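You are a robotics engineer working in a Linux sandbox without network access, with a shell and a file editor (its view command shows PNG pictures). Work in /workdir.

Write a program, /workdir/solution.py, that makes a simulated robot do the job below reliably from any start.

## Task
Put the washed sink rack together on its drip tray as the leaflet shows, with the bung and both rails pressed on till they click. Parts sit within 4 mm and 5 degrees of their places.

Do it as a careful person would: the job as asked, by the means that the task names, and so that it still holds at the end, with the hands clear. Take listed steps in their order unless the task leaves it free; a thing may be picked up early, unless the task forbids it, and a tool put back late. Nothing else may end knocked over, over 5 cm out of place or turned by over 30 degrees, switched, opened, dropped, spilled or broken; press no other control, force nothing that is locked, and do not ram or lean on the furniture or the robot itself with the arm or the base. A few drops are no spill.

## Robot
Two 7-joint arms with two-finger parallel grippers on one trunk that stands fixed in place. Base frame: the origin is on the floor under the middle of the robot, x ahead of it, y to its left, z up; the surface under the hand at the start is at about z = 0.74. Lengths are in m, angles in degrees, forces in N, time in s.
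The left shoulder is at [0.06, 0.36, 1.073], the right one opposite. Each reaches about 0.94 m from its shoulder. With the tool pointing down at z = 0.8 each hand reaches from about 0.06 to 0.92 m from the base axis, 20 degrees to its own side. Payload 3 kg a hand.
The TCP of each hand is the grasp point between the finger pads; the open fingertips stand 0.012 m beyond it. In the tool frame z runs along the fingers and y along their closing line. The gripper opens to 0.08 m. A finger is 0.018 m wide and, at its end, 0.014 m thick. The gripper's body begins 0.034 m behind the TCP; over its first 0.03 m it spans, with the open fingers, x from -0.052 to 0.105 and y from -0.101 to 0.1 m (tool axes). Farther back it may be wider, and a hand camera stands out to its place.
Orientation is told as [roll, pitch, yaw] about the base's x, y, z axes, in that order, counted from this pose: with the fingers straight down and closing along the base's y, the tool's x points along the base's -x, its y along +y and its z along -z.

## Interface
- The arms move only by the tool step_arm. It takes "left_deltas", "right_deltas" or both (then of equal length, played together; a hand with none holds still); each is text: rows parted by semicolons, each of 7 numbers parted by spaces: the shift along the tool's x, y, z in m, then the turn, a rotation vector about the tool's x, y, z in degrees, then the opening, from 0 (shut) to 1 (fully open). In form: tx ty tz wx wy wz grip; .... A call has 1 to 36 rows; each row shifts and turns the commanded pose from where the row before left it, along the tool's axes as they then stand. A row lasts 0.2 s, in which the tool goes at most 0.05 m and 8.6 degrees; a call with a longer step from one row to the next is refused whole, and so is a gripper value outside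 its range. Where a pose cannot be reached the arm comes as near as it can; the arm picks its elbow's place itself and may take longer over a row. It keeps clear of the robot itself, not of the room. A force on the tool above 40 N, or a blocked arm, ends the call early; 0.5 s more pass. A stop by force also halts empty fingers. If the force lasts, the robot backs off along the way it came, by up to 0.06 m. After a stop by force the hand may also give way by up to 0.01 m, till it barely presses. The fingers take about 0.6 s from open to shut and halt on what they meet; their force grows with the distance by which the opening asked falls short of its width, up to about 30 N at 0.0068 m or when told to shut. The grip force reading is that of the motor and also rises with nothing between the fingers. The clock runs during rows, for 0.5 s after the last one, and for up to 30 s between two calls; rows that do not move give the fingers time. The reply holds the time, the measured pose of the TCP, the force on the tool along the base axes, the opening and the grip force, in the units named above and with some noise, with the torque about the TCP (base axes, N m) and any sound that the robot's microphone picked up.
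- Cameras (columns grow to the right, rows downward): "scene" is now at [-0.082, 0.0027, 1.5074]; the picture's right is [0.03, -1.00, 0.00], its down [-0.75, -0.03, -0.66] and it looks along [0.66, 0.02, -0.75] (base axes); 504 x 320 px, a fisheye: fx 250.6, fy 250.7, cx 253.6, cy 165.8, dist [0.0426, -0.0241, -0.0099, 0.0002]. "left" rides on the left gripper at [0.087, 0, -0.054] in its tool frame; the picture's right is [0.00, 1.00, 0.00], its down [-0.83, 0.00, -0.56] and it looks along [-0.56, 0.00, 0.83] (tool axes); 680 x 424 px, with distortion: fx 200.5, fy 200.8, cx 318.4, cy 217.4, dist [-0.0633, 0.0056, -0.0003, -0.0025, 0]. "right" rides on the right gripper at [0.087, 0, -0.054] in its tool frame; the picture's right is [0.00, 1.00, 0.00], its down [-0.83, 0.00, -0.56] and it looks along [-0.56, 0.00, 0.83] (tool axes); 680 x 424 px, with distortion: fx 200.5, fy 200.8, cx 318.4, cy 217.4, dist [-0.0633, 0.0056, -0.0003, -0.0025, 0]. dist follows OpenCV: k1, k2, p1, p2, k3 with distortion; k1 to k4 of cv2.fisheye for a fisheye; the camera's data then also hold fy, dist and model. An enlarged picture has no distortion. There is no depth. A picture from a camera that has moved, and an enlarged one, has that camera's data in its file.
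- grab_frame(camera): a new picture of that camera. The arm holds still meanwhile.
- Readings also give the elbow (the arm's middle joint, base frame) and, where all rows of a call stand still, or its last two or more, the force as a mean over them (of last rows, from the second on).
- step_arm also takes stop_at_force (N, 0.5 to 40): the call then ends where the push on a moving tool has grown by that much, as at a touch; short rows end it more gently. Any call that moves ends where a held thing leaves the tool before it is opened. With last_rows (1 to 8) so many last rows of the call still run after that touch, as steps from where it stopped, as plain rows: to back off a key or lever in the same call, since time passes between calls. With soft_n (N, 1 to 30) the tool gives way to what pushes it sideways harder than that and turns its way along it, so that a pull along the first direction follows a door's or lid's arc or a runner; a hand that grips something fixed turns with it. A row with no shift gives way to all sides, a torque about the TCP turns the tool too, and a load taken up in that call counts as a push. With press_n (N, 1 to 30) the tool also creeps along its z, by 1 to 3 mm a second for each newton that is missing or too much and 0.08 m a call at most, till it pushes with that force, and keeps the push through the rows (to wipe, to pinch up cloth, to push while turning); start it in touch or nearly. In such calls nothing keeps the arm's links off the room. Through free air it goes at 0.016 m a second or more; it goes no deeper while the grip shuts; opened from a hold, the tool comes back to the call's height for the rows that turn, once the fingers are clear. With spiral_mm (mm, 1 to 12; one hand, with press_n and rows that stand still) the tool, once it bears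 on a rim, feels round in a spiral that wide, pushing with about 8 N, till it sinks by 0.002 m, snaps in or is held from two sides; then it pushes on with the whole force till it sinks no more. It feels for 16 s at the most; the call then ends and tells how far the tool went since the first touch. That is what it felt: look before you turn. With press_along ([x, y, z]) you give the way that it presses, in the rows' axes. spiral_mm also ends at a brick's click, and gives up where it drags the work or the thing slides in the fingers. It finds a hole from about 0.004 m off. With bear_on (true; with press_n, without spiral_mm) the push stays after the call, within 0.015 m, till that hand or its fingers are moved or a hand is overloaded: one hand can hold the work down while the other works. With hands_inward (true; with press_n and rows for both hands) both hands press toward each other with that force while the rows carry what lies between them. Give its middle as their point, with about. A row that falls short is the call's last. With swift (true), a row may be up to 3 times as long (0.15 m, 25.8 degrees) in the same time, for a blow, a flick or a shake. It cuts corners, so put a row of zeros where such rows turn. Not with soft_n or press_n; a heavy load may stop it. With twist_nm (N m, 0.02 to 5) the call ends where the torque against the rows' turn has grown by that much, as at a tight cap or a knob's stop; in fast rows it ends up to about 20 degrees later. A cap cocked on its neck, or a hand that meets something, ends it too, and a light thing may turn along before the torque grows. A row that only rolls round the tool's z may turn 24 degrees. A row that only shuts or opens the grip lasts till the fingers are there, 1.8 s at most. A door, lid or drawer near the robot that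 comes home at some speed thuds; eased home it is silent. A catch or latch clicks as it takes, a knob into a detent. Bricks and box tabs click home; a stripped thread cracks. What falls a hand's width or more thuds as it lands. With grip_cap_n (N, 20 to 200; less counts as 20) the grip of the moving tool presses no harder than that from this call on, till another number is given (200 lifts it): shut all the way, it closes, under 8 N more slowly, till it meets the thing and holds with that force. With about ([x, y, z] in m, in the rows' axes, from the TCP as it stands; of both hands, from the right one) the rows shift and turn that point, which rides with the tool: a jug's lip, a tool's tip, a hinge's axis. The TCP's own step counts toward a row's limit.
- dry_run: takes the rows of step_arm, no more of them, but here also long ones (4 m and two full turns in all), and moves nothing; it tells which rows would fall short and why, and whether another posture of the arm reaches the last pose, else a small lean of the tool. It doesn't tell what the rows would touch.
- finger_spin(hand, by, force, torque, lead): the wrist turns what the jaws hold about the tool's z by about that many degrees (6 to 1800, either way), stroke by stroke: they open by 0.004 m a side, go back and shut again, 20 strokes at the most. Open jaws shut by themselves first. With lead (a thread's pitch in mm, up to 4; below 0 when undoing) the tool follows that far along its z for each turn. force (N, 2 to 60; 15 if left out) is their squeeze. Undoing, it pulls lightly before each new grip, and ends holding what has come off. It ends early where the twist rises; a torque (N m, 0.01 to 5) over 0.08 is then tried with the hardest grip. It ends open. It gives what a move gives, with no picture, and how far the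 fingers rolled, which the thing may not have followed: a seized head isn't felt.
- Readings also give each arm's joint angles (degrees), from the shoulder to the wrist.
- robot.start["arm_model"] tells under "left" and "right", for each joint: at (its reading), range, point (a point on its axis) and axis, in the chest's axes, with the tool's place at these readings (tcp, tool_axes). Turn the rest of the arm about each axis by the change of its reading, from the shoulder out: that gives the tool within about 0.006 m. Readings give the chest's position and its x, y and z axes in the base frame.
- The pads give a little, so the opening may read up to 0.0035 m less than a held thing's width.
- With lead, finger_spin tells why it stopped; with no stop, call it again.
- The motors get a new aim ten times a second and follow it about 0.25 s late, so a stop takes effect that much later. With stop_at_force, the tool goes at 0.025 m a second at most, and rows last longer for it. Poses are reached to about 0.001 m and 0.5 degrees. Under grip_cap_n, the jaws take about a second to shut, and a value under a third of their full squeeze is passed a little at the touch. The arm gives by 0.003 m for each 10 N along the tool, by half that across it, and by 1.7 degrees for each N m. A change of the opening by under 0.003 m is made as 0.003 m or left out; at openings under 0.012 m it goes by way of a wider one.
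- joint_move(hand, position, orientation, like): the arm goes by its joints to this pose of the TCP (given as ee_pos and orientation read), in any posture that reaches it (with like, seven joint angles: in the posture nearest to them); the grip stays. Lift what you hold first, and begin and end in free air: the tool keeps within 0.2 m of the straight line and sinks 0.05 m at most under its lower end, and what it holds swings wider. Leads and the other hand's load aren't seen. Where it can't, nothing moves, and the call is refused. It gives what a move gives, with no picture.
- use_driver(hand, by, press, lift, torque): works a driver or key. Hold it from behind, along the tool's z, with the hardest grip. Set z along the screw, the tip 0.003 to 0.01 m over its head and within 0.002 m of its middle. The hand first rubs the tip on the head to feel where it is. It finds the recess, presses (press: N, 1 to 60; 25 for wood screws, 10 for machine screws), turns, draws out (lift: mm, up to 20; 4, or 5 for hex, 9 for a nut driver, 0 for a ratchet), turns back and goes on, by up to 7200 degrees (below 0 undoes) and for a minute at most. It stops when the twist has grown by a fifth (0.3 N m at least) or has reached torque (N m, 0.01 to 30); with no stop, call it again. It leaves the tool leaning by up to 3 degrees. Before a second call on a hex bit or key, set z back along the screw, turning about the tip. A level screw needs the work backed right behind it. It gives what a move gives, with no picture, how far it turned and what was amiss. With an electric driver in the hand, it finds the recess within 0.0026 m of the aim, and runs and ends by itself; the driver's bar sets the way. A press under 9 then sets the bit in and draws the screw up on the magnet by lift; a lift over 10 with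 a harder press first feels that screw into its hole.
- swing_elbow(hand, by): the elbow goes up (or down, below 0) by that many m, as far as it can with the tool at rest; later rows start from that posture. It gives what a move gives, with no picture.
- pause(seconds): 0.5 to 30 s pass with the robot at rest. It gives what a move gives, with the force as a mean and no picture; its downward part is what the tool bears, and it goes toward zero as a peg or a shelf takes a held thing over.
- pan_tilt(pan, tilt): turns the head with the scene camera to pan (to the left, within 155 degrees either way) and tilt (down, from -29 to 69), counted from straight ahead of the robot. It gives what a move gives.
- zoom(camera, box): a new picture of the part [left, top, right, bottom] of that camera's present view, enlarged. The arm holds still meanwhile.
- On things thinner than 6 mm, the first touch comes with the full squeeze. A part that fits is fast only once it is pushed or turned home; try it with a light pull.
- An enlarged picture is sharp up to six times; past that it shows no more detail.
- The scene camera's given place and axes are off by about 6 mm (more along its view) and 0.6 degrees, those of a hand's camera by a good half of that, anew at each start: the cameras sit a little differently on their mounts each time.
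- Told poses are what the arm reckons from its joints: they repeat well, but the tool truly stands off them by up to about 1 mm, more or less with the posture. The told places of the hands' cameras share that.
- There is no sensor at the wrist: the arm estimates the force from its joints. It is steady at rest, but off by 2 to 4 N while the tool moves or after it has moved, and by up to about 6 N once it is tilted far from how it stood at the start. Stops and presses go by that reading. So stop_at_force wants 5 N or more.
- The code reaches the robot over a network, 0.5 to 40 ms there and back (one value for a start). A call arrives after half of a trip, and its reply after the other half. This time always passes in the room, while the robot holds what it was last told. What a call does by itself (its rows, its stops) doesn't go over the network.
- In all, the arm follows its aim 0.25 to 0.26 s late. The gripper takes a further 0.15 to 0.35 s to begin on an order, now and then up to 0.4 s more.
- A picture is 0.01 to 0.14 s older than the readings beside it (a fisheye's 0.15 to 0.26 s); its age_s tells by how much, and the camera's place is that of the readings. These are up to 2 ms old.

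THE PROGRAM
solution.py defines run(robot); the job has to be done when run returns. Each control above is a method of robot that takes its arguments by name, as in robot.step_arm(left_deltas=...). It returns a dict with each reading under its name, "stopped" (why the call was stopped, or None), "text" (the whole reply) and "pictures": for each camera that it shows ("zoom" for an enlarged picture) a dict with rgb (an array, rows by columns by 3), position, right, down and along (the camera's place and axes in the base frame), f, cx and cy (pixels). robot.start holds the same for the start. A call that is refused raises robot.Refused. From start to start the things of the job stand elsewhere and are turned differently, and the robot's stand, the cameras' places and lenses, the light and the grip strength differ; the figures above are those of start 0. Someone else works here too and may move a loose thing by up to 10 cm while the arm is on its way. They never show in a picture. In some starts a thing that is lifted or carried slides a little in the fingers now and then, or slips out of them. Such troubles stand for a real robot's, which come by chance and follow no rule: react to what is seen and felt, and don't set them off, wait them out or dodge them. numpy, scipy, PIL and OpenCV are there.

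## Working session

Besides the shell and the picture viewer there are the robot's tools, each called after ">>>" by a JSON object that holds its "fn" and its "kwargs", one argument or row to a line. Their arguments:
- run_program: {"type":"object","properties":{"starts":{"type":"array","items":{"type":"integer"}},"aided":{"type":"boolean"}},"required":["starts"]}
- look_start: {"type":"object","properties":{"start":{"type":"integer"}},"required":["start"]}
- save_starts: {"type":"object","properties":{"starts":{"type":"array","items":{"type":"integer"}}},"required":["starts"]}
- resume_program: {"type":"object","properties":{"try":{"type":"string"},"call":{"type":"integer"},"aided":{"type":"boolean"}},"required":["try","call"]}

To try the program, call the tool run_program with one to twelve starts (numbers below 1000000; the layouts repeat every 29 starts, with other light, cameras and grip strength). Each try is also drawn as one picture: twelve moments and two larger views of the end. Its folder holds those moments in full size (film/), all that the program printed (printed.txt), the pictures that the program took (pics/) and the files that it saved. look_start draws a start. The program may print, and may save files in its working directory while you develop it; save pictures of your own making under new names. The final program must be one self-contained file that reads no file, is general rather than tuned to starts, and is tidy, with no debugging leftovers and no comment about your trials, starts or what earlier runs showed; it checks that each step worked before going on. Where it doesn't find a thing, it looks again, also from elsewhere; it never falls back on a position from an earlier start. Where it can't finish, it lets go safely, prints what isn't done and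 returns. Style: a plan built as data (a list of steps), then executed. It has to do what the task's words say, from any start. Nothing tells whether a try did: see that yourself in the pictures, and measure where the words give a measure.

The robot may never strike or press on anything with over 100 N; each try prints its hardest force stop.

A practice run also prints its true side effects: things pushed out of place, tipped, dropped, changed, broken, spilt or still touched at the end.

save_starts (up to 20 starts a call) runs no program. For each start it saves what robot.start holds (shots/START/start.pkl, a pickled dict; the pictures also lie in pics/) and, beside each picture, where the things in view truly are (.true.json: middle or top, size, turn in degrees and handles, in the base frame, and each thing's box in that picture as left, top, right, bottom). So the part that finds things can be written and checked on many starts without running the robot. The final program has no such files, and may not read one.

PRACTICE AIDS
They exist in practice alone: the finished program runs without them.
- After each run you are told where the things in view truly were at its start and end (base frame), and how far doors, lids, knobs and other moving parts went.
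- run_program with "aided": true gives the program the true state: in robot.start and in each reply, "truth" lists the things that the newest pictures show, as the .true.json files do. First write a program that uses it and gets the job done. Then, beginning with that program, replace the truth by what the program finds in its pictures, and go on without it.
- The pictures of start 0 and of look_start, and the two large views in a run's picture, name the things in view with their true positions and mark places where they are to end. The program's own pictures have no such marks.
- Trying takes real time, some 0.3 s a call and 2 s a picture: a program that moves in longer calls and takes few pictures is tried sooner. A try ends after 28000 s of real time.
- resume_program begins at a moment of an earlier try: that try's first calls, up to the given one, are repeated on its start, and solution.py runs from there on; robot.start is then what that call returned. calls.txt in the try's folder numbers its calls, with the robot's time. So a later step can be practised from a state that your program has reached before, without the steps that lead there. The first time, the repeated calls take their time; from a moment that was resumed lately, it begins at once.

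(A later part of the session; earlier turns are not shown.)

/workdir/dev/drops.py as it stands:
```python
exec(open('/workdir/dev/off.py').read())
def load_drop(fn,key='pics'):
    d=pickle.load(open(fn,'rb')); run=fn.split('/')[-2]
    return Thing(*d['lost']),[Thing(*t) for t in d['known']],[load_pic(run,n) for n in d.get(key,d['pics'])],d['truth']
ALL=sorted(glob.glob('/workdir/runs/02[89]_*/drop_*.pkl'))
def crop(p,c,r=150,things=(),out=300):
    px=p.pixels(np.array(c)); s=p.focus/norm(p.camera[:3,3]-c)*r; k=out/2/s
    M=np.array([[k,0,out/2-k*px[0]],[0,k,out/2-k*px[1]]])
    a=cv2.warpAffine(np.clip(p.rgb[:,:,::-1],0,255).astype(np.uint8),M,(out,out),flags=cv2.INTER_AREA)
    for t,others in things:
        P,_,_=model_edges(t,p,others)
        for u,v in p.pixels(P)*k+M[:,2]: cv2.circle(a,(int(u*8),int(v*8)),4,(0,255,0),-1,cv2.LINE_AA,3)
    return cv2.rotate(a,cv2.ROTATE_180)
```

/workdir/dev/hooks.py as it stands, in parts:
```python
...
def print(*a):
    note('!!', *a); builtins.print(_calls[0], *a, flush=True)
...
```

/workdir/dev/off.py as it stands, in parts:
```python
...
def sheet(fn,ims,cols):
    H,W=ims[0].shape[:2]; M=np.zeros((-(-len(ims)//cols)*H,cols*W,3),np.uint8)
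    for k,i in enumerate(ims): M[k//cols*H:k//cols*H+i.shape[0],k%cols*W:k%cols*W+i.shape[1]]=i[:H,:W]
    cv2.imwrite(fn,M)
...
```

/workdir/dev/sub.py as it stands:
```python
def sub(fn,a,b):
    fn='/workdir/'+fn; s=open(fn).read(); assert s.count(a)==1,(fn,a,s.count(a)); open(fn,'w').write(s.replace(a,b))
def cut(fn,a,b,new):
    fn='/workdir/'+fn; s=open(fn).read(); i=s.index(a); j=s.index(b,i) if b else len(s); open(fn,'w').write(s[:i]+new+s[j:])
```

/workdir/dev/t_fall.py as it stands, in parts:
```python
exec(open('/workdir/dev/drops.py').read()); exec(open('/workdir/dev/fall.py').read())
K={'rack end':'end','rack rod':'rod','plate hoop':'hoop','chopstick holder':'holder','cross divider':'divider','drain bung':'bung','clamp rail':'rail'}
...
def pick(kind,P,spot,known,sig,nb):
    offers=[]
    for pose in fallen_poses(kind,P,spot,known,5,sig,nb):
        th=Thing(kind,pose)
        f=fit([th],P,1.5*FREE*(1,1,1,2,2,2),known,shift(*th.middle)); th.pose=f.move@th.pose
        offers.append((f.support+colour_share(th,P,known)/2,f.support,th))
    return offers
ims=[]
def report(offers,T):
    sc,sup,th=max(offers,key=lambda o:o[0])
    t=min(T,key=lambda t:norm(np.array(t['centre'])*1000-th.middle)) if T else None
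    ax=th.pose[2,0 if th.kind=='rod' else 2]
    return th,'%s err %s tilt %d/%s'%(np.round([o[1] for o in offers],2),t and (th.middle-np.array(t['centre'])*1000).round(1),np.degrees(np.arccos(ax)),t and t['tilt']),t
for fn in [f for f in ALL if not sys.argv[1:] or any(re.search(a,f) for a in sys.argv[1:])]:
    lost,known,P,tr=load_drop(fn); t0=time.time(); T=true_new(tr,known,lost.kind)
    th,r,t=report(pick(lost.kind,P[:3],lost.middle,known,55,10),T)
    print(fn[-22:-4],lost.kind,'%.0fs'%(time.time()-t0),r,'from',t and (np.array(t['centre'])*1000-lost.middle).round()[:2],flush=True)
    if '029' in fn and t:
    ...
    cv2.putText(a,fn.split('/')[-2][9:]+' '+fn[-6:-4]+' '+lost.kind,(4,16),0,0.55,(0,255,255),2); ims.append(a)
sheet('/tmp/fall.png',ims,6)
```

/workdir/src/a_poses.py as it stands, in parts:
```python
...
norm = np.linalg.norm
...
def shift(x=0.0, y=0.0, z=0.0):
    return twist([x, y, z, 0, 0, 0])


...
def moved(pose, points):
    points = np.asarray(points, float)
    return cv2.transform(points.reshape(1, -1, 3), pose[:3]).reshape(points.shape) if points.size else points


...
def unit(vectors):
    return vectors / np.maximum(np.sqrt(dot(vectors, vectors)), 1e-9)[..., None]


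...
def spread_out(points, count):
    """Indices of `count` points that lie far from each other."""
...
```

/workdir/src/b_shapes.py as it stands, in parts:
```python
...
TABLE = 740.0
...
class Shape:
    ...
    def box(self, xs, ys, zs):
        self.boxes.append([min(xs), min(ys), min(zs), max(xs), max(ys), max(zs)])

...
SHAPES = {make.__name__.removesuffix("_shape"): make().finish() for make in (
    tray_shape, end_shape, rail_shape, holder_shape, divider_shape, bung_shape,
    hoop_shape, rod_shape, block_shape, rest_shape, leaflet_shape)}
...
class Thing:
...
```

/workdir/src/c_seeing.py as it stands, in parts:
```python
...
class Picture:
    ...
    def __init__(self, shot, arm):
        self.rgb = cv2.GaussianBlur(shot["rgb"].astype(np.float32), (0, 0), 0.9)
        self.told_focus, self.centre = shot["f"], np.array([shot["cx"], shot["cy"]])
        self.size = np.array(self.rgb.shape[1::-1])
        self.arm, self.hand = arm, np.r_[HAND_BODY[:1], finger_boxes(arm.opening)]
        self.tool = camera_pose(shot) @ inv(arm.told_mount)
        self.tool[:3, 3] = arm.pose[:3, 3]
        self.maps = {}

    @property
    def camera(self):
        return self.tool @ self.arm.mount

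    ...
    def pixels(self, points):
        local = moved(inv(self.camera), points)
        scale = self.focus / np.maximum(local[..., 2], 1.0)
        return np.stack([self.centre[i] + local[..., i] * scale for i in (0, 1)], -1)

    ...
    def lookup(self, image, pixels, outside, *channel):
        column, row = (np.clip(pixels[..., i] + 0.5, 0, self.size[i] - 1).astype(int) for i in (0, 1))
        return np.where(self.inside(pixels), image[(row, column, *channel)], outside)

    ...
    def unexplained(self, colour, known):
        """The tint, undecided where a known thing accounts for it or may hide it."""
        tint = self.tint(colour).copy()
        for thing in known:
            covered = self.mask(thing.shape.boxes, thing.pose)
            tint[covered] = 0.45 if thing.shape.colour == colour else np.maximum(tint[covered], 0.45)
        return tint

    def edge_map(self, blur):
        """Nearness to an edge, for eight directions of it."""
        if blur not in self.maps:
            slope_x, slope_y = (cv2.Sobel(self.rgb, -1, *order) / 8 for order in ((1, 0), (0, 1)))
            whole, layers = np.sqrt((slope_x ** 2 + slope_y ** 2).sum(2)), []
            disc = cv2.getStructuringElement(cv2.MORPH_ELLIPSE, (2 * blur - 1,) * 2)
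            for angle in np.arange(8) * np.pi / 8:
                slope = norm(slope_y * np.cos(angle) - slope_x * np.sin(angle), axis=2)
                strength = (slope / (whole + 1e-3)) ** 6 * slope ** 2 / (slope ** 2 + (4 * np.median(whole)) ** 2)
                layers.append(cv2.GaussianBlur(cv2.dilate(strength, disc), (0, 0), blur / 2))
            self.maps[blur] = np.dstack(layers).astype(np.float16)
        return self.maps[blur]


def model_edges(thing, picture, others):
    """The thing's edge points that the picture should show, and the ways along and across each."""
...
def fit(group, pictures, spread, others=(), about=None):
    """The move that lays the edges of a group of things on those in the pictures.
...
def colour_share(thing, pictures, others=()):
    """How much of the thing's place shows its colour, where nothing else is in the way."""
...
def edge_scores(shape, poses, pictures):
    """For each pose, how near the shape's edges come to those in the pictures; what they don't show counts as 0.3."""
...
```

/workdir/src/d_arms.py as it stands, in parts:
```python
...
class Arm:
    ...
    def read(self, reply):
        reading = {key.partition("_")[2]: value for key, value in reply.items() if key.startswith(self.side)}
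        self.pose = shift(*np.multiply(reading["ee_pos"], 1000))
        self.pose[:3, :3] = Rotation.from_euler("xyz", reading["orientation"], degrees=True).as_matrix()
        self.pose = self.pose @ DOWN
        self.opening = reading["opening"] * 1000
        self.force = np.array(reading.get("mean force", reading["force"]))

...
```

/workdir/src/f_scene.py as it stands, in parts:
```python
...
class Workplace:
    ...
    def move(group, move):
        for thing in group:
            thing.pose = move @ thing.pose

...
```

View /tmp/fall.png

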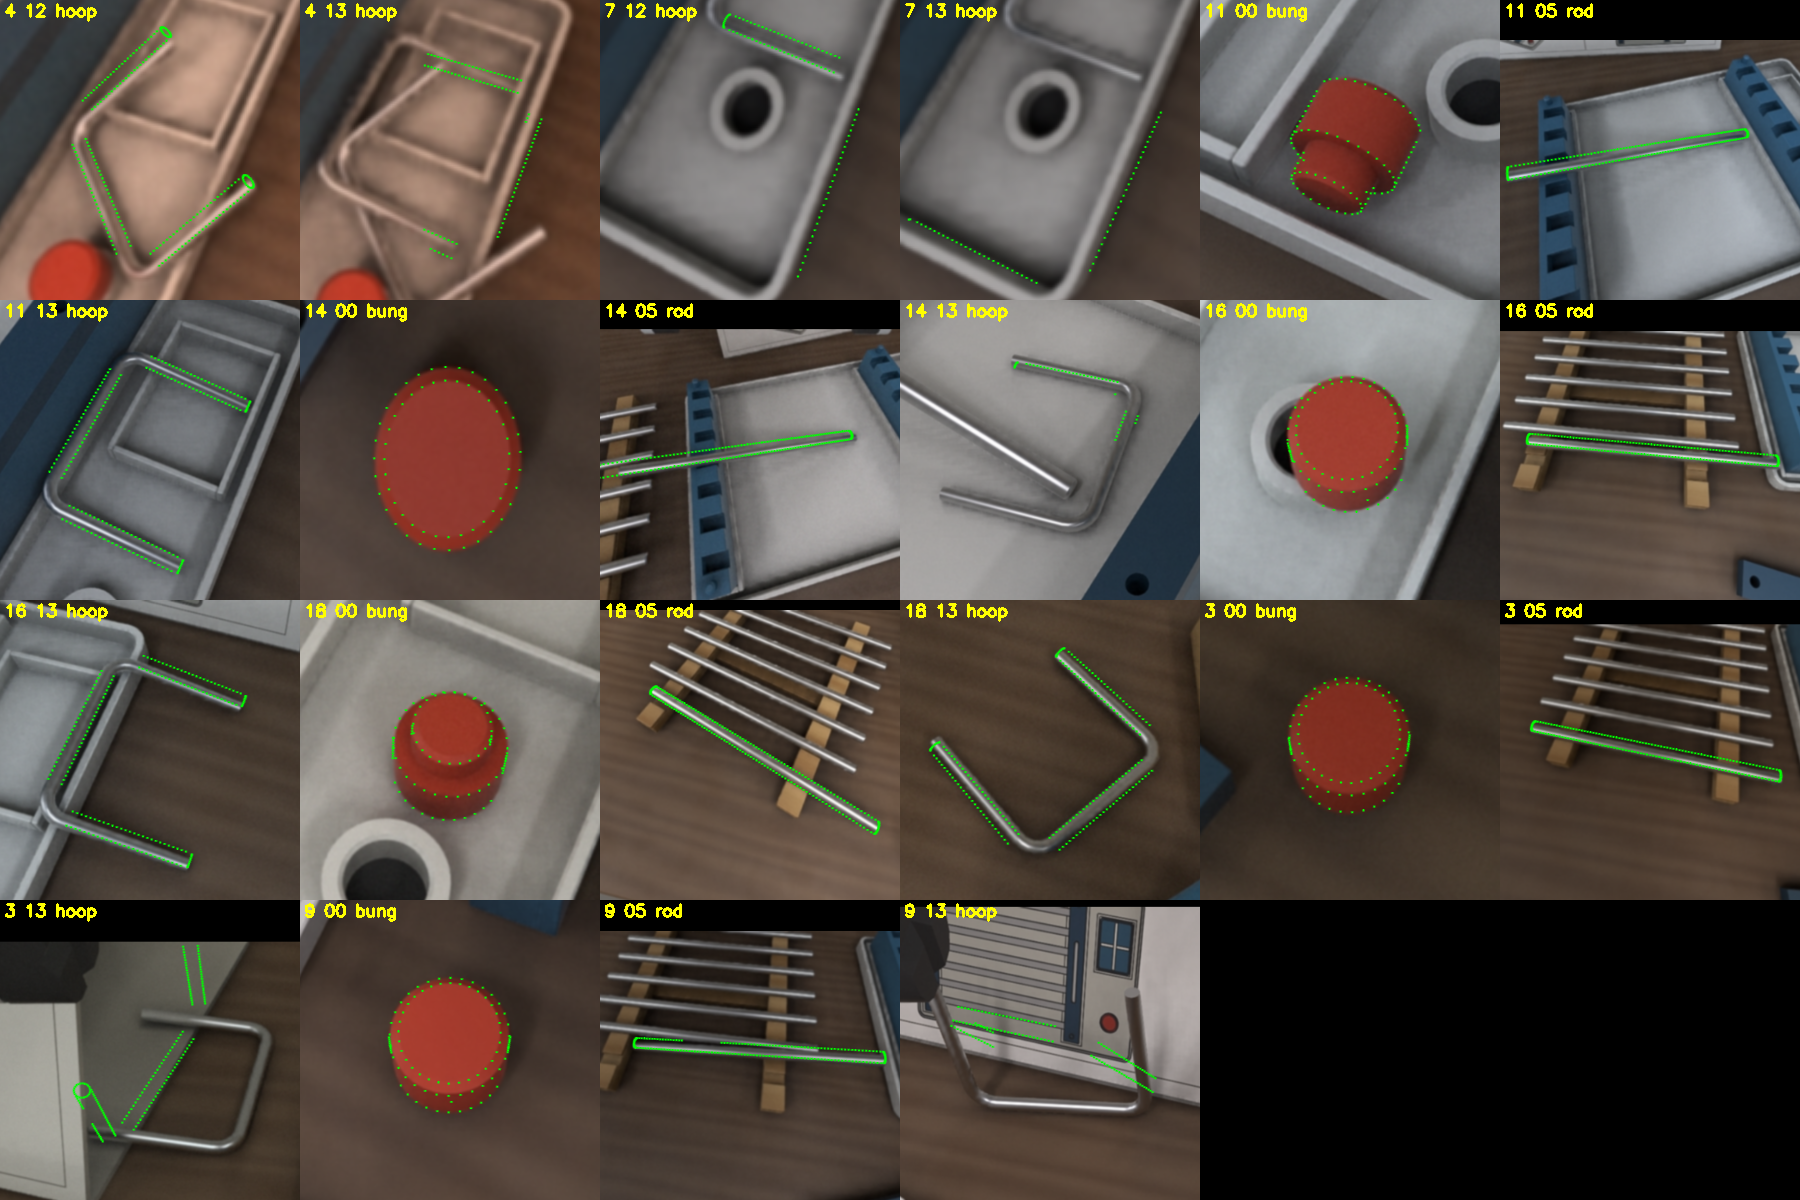

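```bash
cd /workdir; cat > dev/fall.py <<'EOF'
import copy
def ground_under(things, spot):
    """A function that gives the height of the table and the things on it, for points round `spot`."""
    corner, heights = spot[:2] - 400, np.full((800, 800), TABLE, np.float32)
    tops = [moved(thing.pose, list(itertools.product(*zip(box[:3], box[3:]))))
            for thing in things if thing.kind != "leaflet" for box in thing.shape.boxes]
    for corners in sorted(tops, key=lambda corners: corners[:, 2].max()):
        outline = np.round(corners[:, :2] - corner).astype(np.int32)
        cv2.fillConvexPoly(heights, cv2.convexHull(outline), corners[:, 2].max())
    return lambda points: cv2.remap(heights, (points[..., :2] - corner).astype(np.float32), None,
                                    cv2.INTER_NEAREST, borderMode=cv2.BORDER_REPLICATE)


def settle(shape, turns, places, ground, tip):
    """Poses of the shape with its middle over `places`, once it has tipped downhill, at first by `tip` a time."""
    some, poses = spread_out(shape.points, 80), np.tile(np.eye(4), (len(turns), 1, 1))
    body = shape.points[some] - shape.middle
    for angle in [*np.geomspace(tip, 0.3, int(4 * np.log(4 * tip))), 0]:
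        points = body @ turns.transpose(0, 2, 1)
        heights = ground(points + places[:, None]) - points[..., 2] + np.abs(shape.radii[some])
        contacts = points[np.arange(len(points)), heights.argmax(1)]
        turns = Rotation.from_rotvec(angle * unit(np.cross(contacts, Z)), degrees=True).as_matrix() @ turns
    poses[:, :3, :3], poses[:, :3, 3] = turns, np.c_[places[:, :2], heights.max(1)] - turns @ shape.middle
    return poses


def fallen_poses(kind, pictures, spot, known, count, SIG=55, NB=10):
    shape, random, ground = SHAPES[kind], np.random.default_rng(0), ground_under(known, spot)
    tints = [picture.unexplained(shape.colour, known) for picture in pictures]
    radius, plain = norm(shape.high - shape.low) / 2, [without_known(picture, known) for picture in pictures]

    def scores(poses):
        probes = shape.probes @ poses[:, :3, :3].transpose(0, 2, 1) + poses[:, None, :3, 3]
        colour = np.mean([picture.lookup(tint, picture.pixels(probes), 0.45).mean(1) for picture, tint in zip(pictures, tints)], 0)
        return CW * colour + edge_scores(shape, poses, plain)

    batches = [settle(shape, Rotation.random(2500, random).as_matrix(), spot + random.normal(0, SIG, (2500, 3)), ground, 20) for _ in range(NB)]
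    for noise in (8, 5, 3, 1.5, 0):
        poses = np.concatenate(batches)
        sc = np.concatenate([scores(batch) for batch in batches])
        best = distinct(shape, poses[np.argsort(-sc)], 50 if noise else count, noise or 5)
        if not noise: return best, scores(best)
        poses = np.repeat(best, 50, axis=0)
        middles = poses[:, :3, :3] @ shape.middle + poses[:, :3, 3] + random.normal(0, noise / 2, (len(poses), 3)) + random.normal(0, noise, (len(poses), 1)) * poses[:, :3, 0] * radius / 100
        turns = Rotation.from_rotvec(random.normal(0, noise / 2 / radius, (len(poses), 3))).as_matrix() @ poses[:, :3, :3]
        batches = [np.array(best), settle(shape, turns, middles, ground, 3)]


def distinct(shape, poses, count, apart):
    """The first few poses that differ from each other."""
    outline, chosen = np.sort(shape.probes[:8] @ poses[:, :3, :3].transpose(0, 2, 1), axis=1) + poses[:, None, :3, 3], []
    free = np.ones(len(poses), bool)
    while free.any() and len(chosen) < count:
        chosen.append(free.argmax())
        free &= np.abs(outline - outline[chosen[-1]]).max((1, 2)) > apart
    return poses[chosen]


def without_known(picture, known):
    """A copy of the picture in which the edges of the known things are smoothed away."""
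    plain, mask = copy.copy(picture), np.zeros(picture.rgb.shape[:2], np.float32)
    scale = picture.focus / (picture.camera[2, 3] - TABLE)
    for thing in known:
        points, along, _ = model_edges(thing, picture, known)
        dashes = picture.pixels(points[:, None] + along[:, None] * [[-3], [3]])
        cv2.polylines(mask, dashes.astype(np.int32), False, 1, int(TH * scale + 1))
    mask = np.minimum(1.5 * cv2.GaussianBlur(mask, (0, 0), 0.8 * scale), 1)[..., None]
    plain.rgb, plain.maps = picture.rgb + mask * (cv2.GaussianBlur(picture.rgb, (0, 0), 4 * scale) - picture.rgb), {}
    return plain
TH=2.5; CW=0.5
EOF
python3 - <<'EOF'
s=open('/workdir/dev/t_fall.py').read()
a=s.index("    for pose in fallen"); b=s.index("    return offers")
s=s[:a]+'''    for pose,sc in zip(*fallen_poses(kind,P,spot,known,5,sig,nb)):
        th=Thing(kind,pose)
        f=fit([th],P,np.array([1,1,.5,.5,.5,1]),known,shift(*th.middle)); th.pose=f.move@th.pose
        offers.append((sc+SW*f.support,f.support,th,sc))
'''+s[b:]
s=s.replace("sc,sup,th=max","sc,sup,th,_=max").replace("np.round([o[1] for o in offers],2)","' '.join('%.2f/%.2f'%(o[3],o[1]) for o in offers[:4])").replace("ims=[]","ims=[]; SW=0.5")
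open('/workdir/dev/t_fall.py','w').write(s)
EOF
timeout 560 python3 dev/t_fall.py '029.*_(05|13)' '028.*_1[23]' '028_start[01]/.*_0[3-8]' | cut -c1-170
```

```text
028_start0/drop_03 rod 6s 0.94/0.51 0.94/0.49 0.94/0.50 0.92/0.46 err [3.2 0.2 1.6] tilt 74/106 from [ 13. -11.]
028_start0/drop_05 rod 6s 1.08/0.42 1.06/0.43 1.06/0.42 1.03/0.38 err [ 2.6 -0.4  0.5] tilt 90/90 from [-12.   4.]
028_start1/drop_04 rod 5s 1.08/0.52 1.04/0.44 1.04/0.46 1.02/0.42 err [-0.1 -0.3  0. ] tilt 89/90 from [-4. 11.]
028_start1/drop_06 rod 6s 0.99/0.50 0.98/0.49 0.98/0.50 0.97/0.50 err [-0.1 -0.5 -0.1] tilt 104/76 from [ 8. 11.]
028_start1/drop_08 rod 6s 0.93/0.44 0.93/0.43 0.93/0.57 0.91/0.42 err [-0.6  0.   1.5] tilt 70/109 from [ 17. -24.]
028_start4/drop_12 hoop 7s 0.85/0.37 0.83/0.38 0.83/0.39 0.82/0.39 err [ 0.2  3.9 -1.4] tilt 109/116 from [-29.  70.]
028_start4/drop_13 hoop 7s 0.95/0.36 0.94/0.32 0.94/0.36 0.93/0.43 err [ 3.1 -0.2  0.3] tilt 85/79 from [ 7. 12.]
028_start7/drop_12 hoop 6s 0.96/0.51 0.95/0.32 0.95/0.37 0.95/0.40 err [ 3.2 -0.1  0.7] tilt 90/90 from [-16.  39.]
028_start7/drop_13 hoop 5s 0.97/0.50 0.96/0.38 0.95/0.35 0.95/0.50 err [ 3.  -0.1  0.7] tilt 89/90 from [-25.  57.]
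29_start11/drop_05 rod 7s 0.99/0.41 0.98/0.41 0.95/0.42 0.94/0.42 err [2.8 1.1 1. ] tilt 75/105 from [-1. -2.]
        close 4s 0.99/0.40 0.99/0.42 0.97/0.53 0.96/0.42 err [-0.3  1.3  0.4] tilt 75/105
29_start11/drop_13 hoop 5s 0.99/0.42 0.98/0.40 0.96/0.48 0.95/0.56 err [ 2.8 -1.1 -0.3] tilt 80/79 from [-0. 39.]
        close 6s 1.05/0.69 1.04/0.53 1.03/0.43 1.03/0.34 err [-0.5 -0.9  0.1] tilt 79/79
29_start14/drop_05 rod 7s 0.95/0.47 0.94/0.46 0.93/0.48 0.93/0.47 err [ 3.4 -0.2  1.6] tilt 74/106 from [-4. 11.]
        close 4s 0.95/0.47 0.95/0.47 0.93/0.45 0.92/0.46 err [ 3.4 -0.2  1.7] tilt 74/106
29_start14/drop_13 hoop 7s 1.01/0.53 0.97/0.46 0.96/0.52 0.96/0.45 err [-1.9 -3.2  0.1] tilt 89/90 from [31. 76.]
        close 4s 1.10/0.53 1.09/0.53 1.06/0.42 1.05/0.42 err [-0.8 -1.3  0.6] tilt 89/90
29_start16/drop_05 rod 6s 1.03/0.49 1.02/0.50 1.02/0.49 1.01/0.47 err [2.7 0.6 0.4] tilt 90/90 from [ 2. -8.]
        close 3s 1.04/0.48 1.03/0.51 1.03/0.48 1.02/0.48 err [-0.3 -0.2  0.1] tilt 89/90
29_start16/drop_13 hoop 5s 0.85/0.46 0.85/0.53 0.83/0.40 0.82/0.48 err [ 1.1 -1.5 -0. ] tilt 71/71 from [ 1. 60.]
        close 3s 0.90/0.40 0.89/0.61 0.88/0.38 0.86/0.37 err [-0.2 -1.5  0.2] tilt 70/71
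29_start18/drop_05 rod 5s 1.05/0.47 1.04/0.48 1.01/0.46 1.01/0.48 err [-0.8 -0.5  0.1] tilt 88/92 from [-20.   1.]
        close 3s 1.07/0.49 1.06/0.50 1.06/0.49 1.04/0.49 err [-0.5  0.2  0.3] tilt 88/92
29_start18/drop_13 hoop 4s 0.92/0.55 0.91/0.53 0.87/0.48 0.85/0.34 err [0.8 0.7 0.4] tilt 90/90 from [ 31. -59.]
        close 3s 0.91/0.39 0.91/0.36 0.90/0.34 0.89/0.34 err [2.8 0.3 2. ] tilt 86/90
029_start3/drop_05 rod 4s 1.05/0.43 1.02/0.40 1.02/0.44 1.02/0.44 err [2.8 0.5 0.5] tilt 90/90 from [-3. -0.]
        close 3s 1.07/0.44 1.06/0.45 1.05/0.44 1.02/0.41 err [2.8 0.2 0.7] tilt 89/90
029_start3/drop_13 hoop 5s 0.96/0.50 0.93/0.55 0.93/0.33 0.92/0.31 err [-2.4 -0.3 -2.1] tilt 90/93 from [88. 99.]
        close 4s 0.96/0.35 0.93/0.30 0.92/0.34 0.89/0.31 err [-1.  -0.7 -1.7] tilt 90/93
029_start9/drop_05 rod 5s 1.02/0.54 1.00/0.54 0.98/0.55 0.97/0.57 err [ 2.4 -1.5 -0.1] tilt 97/82 from [ 3. -6.]
        close 3s 1.03/0.55 1.01/0.54 0.99/0.54 0.98/0.54 err [ 2.6  0.9 -0.4] tilt 98/82
029_start9/drop_13 hoop 6s 0.89/0.40 0.88/0.42 0.86/0.39 0.86/0.48 err [-132.6   67.9  -21. ] tilt 93/180 from [138. 102.]
        close 4s 0.99/0.42 0.98/0.48 0.98/0.45 0.97/0.48 err [17.8 10.8 -6.6] tilt 39/180
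```

```bash
cd /workdir; python3 - <<'EOF'
s=open('/workdir/dev/fall.py').read()
s=s.replace("spot + random.normal(0, SIG, (2500, 3)), ground, 20) for _ in range(NB)]","spot + random.normal(0, sig, (2500, 3)), ground, 20) for sig in np.geomspace(SIG / 2, SIG * 2, NB)]")
open('/workdir/dev/fall.py','w').write(s)
s=open('/workdir/dev/t_fall.py').read()
s=s.replace("known,55,10),T)","known,55,14),T)")
a=s.index("    print(fn[-22"); b=s.index("    a=crop(")
s=s[:a]+'''    r=' '.join(r.split()[:2])+r[r.index(' err'):]
    o=pick(lost.kind,P[:3],lost.middle,known+[th],55,6); x=max(o,key=lambda o:o[0])
    print(fn[-22:-4],lost.kind,r,'share %.2f'%colour_share(th,P,known),'| absent %.2f/%.2f share %.2f'%(x[3],x[1],colour_share(x[2],P,known+[th])),flush=True)
'''+s[b:]
s=s.replace("sheet('/tmp/fall.png'","sheet('/tmp/fall%d.png'%len(sys.argv[1])")
open('/workdir/dev/t_fall2.py','w').write(s)
EOF
(OMP_NUM_THREADS=1 timeout 560 python3 dev/t_fall2.py '029' > /tmp/a.txt 2>&1 &) ; OMP_NUM_THREADS=1 timeout 560 python3 dev/t_fall2.py '028_' > /tmp/b.txt 2>&1; cat /tmp/a.txt /tmp/b.txt | cut -c1-150
```

```text
29_start11/drop_00 bung 0.80/0.66 0.78/0.71 err [-0.9  0.7  0.2] tilt 90/90 share 1.00 | absent 0.42/0.27 share 0.00
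29_start11/drop_05 rod 1.02/0.77 1.01/0.75 err [177.8 -44.4 -33.8] tilt 89/105 share 0.99 | absent 0.95/0.52 share 0.96
29_start11/drop_13 hoop 0.99/0.42 0.97/0.40 err [ 2.9 -1.1 -0.3] tilt 79/79 share 1.00 | absent 0.86/0.48 share 0.94
29_start14/drop_00 bung 0.58/0.27 0.57/0.26 err [ 0.4 -1.1  1. ] tilt 89/0 share 1.00 | absent 0.50/0.27 share 0.00
29_start14/drop_05 rod 0.97/0.74 0.95/0.21 err [188.5 -99.2 -35.1] tilt 90/106 share 0.99 | absent 0.96/0.47 share 0.94
29_start14/drop_13 hoop 1.01/0.52 0.98/0.50 err [-1.8 -3.2  0.2] tilt 89/90 share 1.00 | absent 0.84/0.44 share 0.92
29_start16/drop_00 bung 0.87/0.59 0.86/0.53 err [ 0.1 -0.2 -0.2] tilt 2/0 share 1.00 | absent 0.43/0.34 share 0.00
29_start16/drop_05 rod 1.04/0.50 1.03/0.50 err [2.7 0.5 0.5] tilt 90/90 share 0.86 | absent 0.81/0.34 share 0.49
29_start16/drop_13 hoop 0.86/0.36 0.85/0.42 err [107.9  -6.4   9.5] tilt 130/71 share 1.00 | absent 0.88/0.40 share 0.68
29_start18/drop_00 bung 0.67/0.27 0.66/0.28 err [-1.2 -0.3  1.6] tilt 70/180 share 0.94 | absent 0.47/0.22 share 0.00
29_start18/drop_05 rod 1.06/0.47 1.05/0.48 err [-0.7 -0.2  0.1] tilt 88/92 share 0.99 | absent 0.81/0.40 share 0.49
29_start18/drop_13 hoop 0.90/0.53 0.85/0.30 err [0.9 0.9 0.4] tilt 90/90 share 0.65 | absent 0.82/0.46 share 0.91
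029_start3/drop_00 bung 0.63/0.28 0.63/0.31 err [-0.7 -0.6  1.6] tilt 93/0 share 1.00 | absent 0.50/0.15 share 0.00
029_start3/drop_05 rod 1.05/0.44 1.05/0.43 err [2.8 0.9 0.6] tilt 90/90 share 0.82 | absent 0.78/0.33 share 0.48
029_start3/drop_13 hoop 0.96/0.39 0.93/0.32 err [ 1.1 -0.5 -1.3] tilt 90/93 share 0.79 | absent 0.69/0.42 share 0.99
029_start9/drop_00 bung 0.62/0.26 0.61/0.27 err [ 2.  -2.   4.2] tilt 111/0 share 1.00 | absent 0.47/0.30 share 0.00
029_start9/drop_05 rod 1.02/0.55 1.00/0.56 err [ 2.4 -1.6  0.2] tilt 98/82 share 0.84 | absent 0.80/0.33 share 0.45
029_start9/drop_13 hoop 0.91/0.45 0.89/0.45 err [-132.7   60.3  -20.5] tilt 90/180 share 0.99 | absent 0.86/0.00 share 0.00
028_start0/drop_00 bung 0.64/0.27 0.64/0.27 err [ 3.7 -1.8  2. ] tilt 40/40 share 0.98 | absent 0.40/0.27 share 0.00
028_start0/drop_03 rod 0.94/0.50 0.94/0.51 err [ 91.1 -84.2 -35.8] tilt 90/106 share 1.00 | absent 0.95/0.51 share 0.90
028_start0/drop_05 rod 1.07/0.43 1.07/0.42 err [ 2.6 -0.2  0.5] tilt 90/90 share 0.85 | absent 0.79/0.49 share 0.18
028_start1/drop_00 bung 0.60/0.29 0.60/0.29 err [-3.2  2.1  0.9] tilt 89/180 share 0.99 | absent 0.42/0.35 share 0.00
028_start1/drop_04 rod 1.07/0.52 1.07/0.52 err [-0.1 -0.3  0. ] tilt 89/90 share 0.97 | absent 0.79/0.34 share 0.39
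028_start1/drop_06 rod 0.99/0.50 0.98/0.49 err [-0.  -0.5 -0.2] tilt 104/76 share 0.99 | absent 0.98/0.39 share 0.79
028_start1/drop_08 rod 0.93/0.43 0.93/0.58 err [-0.5  0.2  1.3] tilt 71/109 share 1.00 | absent 0.88/0.55 share 1.00
028_start1/drop_10 rail 0.97/0.75 0.96/0.77 err [-0.4 -0.1  0.2] tilt 0/0 share 1.00 | absent 0.45/0.37 share 0.16
028_start1/drop_11 rail 0.79/0.60 0.76/0.69 err [ 0.4 -0.7  0.4] tilt 89/90 share 0.99 | absent 0.50/0.39 share 0.00
028_start1/drop_14 holder 0.69/0.65 0.66/0.73 err [-0.  -0.5 -0.1] tilt 179/0 share 1.00 | absent 0.44/0.33 share 0.12
28_start10/drop_00 bung 0.77/0.64 0.76/0.64 err [ 0.7 -0.2  0. ] tilt 89/90 share 1.00 | absent 0.41/0.27 share 0.00
28_start10/drop_02 end 0.91/0.79 0.85/0.62 err [ 0.1 -0.1  0.3] tilt 0/0 share 1.00 | absent 0.37/0.52 share 0.00
28_start10/drop_11 rail 0.74/0.74 0.74/0.75 err [ 0.2 -1.3  0.3] tilt 5/173 share 1.00 | absent 0.44/0.34 share 0.00
28_start10/drop_15 divider 0.73/0.47 0.73/0.43 err [ 0.4  0.  -0.3] tilt 92/92 share 1.00 | absent 0.53/0.46 share 1.00
028_start4/drop_12 hoop 0.85/0.42 0.84/0.40 err [ 2.6  3.1 -1. ] tilt 114/116 share 0.95 | absent 0.76/0.41 share 1.00
028_start4/drop_13 hoop 0.95/0.36 0.94/0.36 err [ 2.9 -0.2  0.2] tilt 85/79 share 1.00 | absent 0.85/0.37 share 0.99
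028_start7/drop_00 bung 0.76/0.64 0.76/0.66 err [0.4 0.3 0.2] tilt 89/90 share 1.00 | absent 0.44/0.30 share 0.00
028_start7/drop_12 hoop 0.96/0.50 0.95/0.41 err [ 3.2 -0.1  0.7] tilt 89/90 share 1.00 | absent 0.85/0.46 share 1.00
028_start7/drop_13 hoop 0.97/0.50 0.96/0.38 err [ 3.  -0.   0.7] tilt 90/90 share 1.00 | absent 0.89/0.45 share 0.91
028_start8/drop_00 holder 0.74/0.64 0.68/0.74 err [ 0.8 -0.4 -0.3] tilt 0/0 share 1.00 | absent 0.26/0.38 share 0.50
028_start8/drop_01 end 0.79/0.45 0.77/0.69 err [ 0.3  0.3 -0.5] tilt 88/90 share 1.00 | absent 0.36/0.28 share 0.00
028_start8/drop_02 end 0.84/0.78 0.79/0.56 err [ 0.5  1.  -0.5] tilt 0/0 share 1.00 | absent 0.77/0.75 share 1.00
028_start8/drop_14 holder 0.53/0.31 0.51/0.21 err [-47.8  52.9 -16.4] tilt 88/46 share 0.92 | absent 0.45/0.47 share 0.02
```

```bash
cd /workdir; python3 - <<'EOF'
exec(open('/workdir/dev/sub.py').read())
sub('src/c_seeing.py','''        self.maps = {}

''','''        self.maps, self.heeded = {}, 1

''')
sub('src/c_seeing.py','''cv2.dilate(strength, disc), (0, 0), blur / 2))
            self.maps[blur] = np.dstack(layers).astype(np.float16)
        return self.maps[blur]
''','''cv2.dilate(strength * self.heeded, disc), (0, 0), blur / 2))
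            self.maps[blur] = np.dstack(layers).astype(np.float16)
        return self.maps[blur]

    def ignore_edges_of(self, things):
        """From now on the edge maps leave out what these things account for."""
        self.maps, self.heeded = {}, np.ones(self.rgb.shape[:2], np.uint8)
        width = int(TH * self.focus / (self.camera[2, 3] - TABLE)) + 2
        for thing in things:
            points, along, _ = model_edges(thing, self, things)
            dashes = self.pixels(points[:, None] + along[:, None] * [[-3], [3]])
            cv2.polylines(self.heeded, dashes.astype(np.int32), False, 0, width)
''')
s=open('dev/fall.py').read()
s=s[:s.index("def without_known")]+"TH=2.5; CW=0.5\n"
s=s.replace("radius, plain = norm(shape.high - shape.low) / 2, [without_known(picture, known) for picture in pictures]","radius, plain = norm(shape.high - shape.low) / 2, pictures\n    for picture in pictures: picture.ignore_edges_of(known)")
open('dev/fall.py','w').write(s)
s=open('dev/t_fall2.py').read()
s=s.replace("""        offers.append((sc+SW*f.support,f.support,th,sc))
    return offers""","""        offers.append((f.count,f.support,th,sc))
    m=max(o[0] for o in offers)+1
    return [(o[3]+SW*(o[1]-.3)*o[0]/m*(SHAPES[kind].colour!='steel'),)+o[1:] for o in offers]""")
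open('dev/t_fall2.py','w').write(s)
EOF
(OMP_NUM_THREADS=1 timeout 560 python3 dev/t_fall2.py '029.*_(05|13)' '028_start8' > /tmp/a.txt 2>&1 &) ; OMP_NUM_THREADS=1 timeout 560 python3 dev/t_fall2.py '028_start(0|1|4|7|10)/drop_(0[1-9]|1)' > /tmp/b.txt 2>&1; sleep 5; cat /tmp/a.txt /tmp/b.txt | cut -c1-150
```

```text
028_start8/drop_00 holder 0.74/0.64 0.68/0.71 err [ 0.7 -0.4 -0.3] tilt 0/0 share 1.00 | absent 0.24/0.68 share 0.00
028_start8/drop_01 end 0.73/0.79 0.72/0.45 err [ 0.3  0.5 -0.3] tilt 90/90 share 1.00 | absent 0.30/0.38 share 0.00
028_start8/drop_02 end 0.82/0.78 0.70/0.61 err [ 0.5  1.  -0.5] tilt 0/0 share 1.00 | absent 0.68/0.80 share 1.00
028_start8/drop_14 holder 0.47/0.22 0.47/0.25 err [-50.6  52.7 -16.4] tilt 87/46 share 0.91 | absent 0.45/0.46 share 0.02
29_start11/drop_05 rod 0.99/0.40 0.98/0.41 err [2.8 1.4 0.8] tilt 75/105 share 0.93 | absent 0.86/0.77 share 0.99
29_start11/drop_13 hoop 0.96/0.56 0.92/0.48 err [ 2.8 -1.1 -0.3] tilt 79/79 share 1.00 | absent 0.78/0.28 share 0.93
29_start14/drop_05 rod 0.94/0.47 0.94/0.47 err [ 3.4 -0.1  1.7] tilt 74/106 share 0.95 | absent 0.87/0.35 share 0.95
29_start14/drop_13 hoop 1.02/0.54 0.98/0.44 err [-2.  -3.2  0.1] tilt 90/90 share 1.00 | absent 0.89/0.41 share 1.00
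29_start16/drop_05 rod 0.99/0.50 0.98/0.48 err [2.6 0.3 0.6] tilt 90/90 share 0.86 | absent 0.76/0.34 share 0.48
29_start16/drop_13 hoop 0.80/0.00 0.78/0.00 err [158.1  80.9 -10.9] tilt 89/71 share 0.00 | absent 0.79/0.41 share 0.99
29_start18/drop_05 rod 1.05/0.48 1.03/0.47 err [-0.6  0.2  0.2] tilt 88/92 share 0.99 | absent 0.77/0.40 share 0.46
29_start18/drop_13 hoop 0.90/0.53 0.83/0.54 err [0.9 0.9 0.3] tilt 89/90 share 0.64 | absent 0.77/0.39 share 1.00
029_start3/drop_05 rod 1.04/0.43 1.03/0.43 err [ 2.6 -0.8  0.6] tilt 90/90 share 0.85 | absent 0.76/0.29 share 0.58
029_start3/drop_13 hoop 0.96/0.39 0.92/0.45 err [ 1.8 -0.5 -1.3] tilt 89/93 share 0.76 | absent 0.70/0.27 share 0.87
029_start9/drop_05 rod 0.99/0.54 0.96/0.56 err [ 2.5 -2.  -0.2] tilt 97/82 share 0.85 | absent 0.76/0.28 share 0.54
028_start0/drop_03 rod 0.94/0.51 0.94/0.50 err [3.2 0.1 1.7] tilt 74/106 share 0.89 | absent 0.75/0.34 share 0.90
028_start0/drop_05 rod 1.06/0.42 1.06/0.42 err [ 2.6 -0.3  0.6] tilt 90/90 share 0.83 | absent 0.76/0.32 share 0.64
028_start1/drop_04 rod 1.06/0.51 1.05/0.51 err [-0.1 -0.4  0. ] tilt 89/90 share 0.99 | absent 0.76/0.36 share 0.27
028_start1/drop_06 rod 0.95/0.38 0.94/0.49 err [ 2.8 -0.3  0.7] tilt 89/90 share 0.69 | absent 0.94/0.49 share 0.98
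028_start1/drop_08 rod 0.91/0.43 0.90/0.42 err [ 3.2 -0.3  2. ] tilt 70/109 share 0.88 | absent 0.79/0.42 share 0.99
028_start1/drop_10 rail 0.97/0.77 0.97/0.77 err [-0.4 -0.1  0.2] tilt 0/0 share 1.00 | absent 0.40/0.37 share 0.00
028_start1/drop_11 rail 0.80/0.60 0.77/0.72 err [ 0.4 -0.7  0.4] tilt 90/90 share 0.98 | absent 0.52/0.37 share 0.93
028_start1/drop_14 holder 0.69/0.65 0.66/0.73 err [-0.  -0.6 -0.2] tilt 0/0 share 1.00 | absent 0.37/0.55 share 0.00
28_start10/drop_02 end 0.91/0.80 0.86/0.62 err [ 0.1 -0.2  0.2] tilt 0/0 share 1.00 | absent 0.29/0.47 share 0.00
28_start10/drop_11 rail 0.74/0.78 0.73/0.75 err [ 0.1 -1.1  0.3] tilt 6/173 share 0.98 | absent 0.39/0.51 share 0.00
28_start10/drop_15 divider 0.65/0.62 0.63/0.42 err [ 0.5 -0.3 -0.2] tilt 88/92 share 1.00 | absent 0.55/0.41 share 0.00
028_start4/drop_12 hoop 0.81/0.42 0.81/0.36 err [ 2.1  3.  -0.4] tilt 115/116 share 0.96 | absent 0.73/0.29 share 1.00
028_start4/drop_13 hoop 0.92/0.42 0.87/0.33 err [ 0.4 -0.2  0.3] tilt 85/79 share 1.00 | absent 0.79/0.00 share 0.00
028_start7/drop_12 hoop 0.94/0.51 0.93/0.45 err [3.2 0.  0.6] tilt 90/90 share 1.00 | absent 0.80/0.00 share 0.00
028_start7/drop_13 hoop 0.94/0.51 0.92/0.41 err [ 3.  -0.   0.7] tilt 90/90 share 1.00 | absent 0.88/0.00 share 0.00
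```

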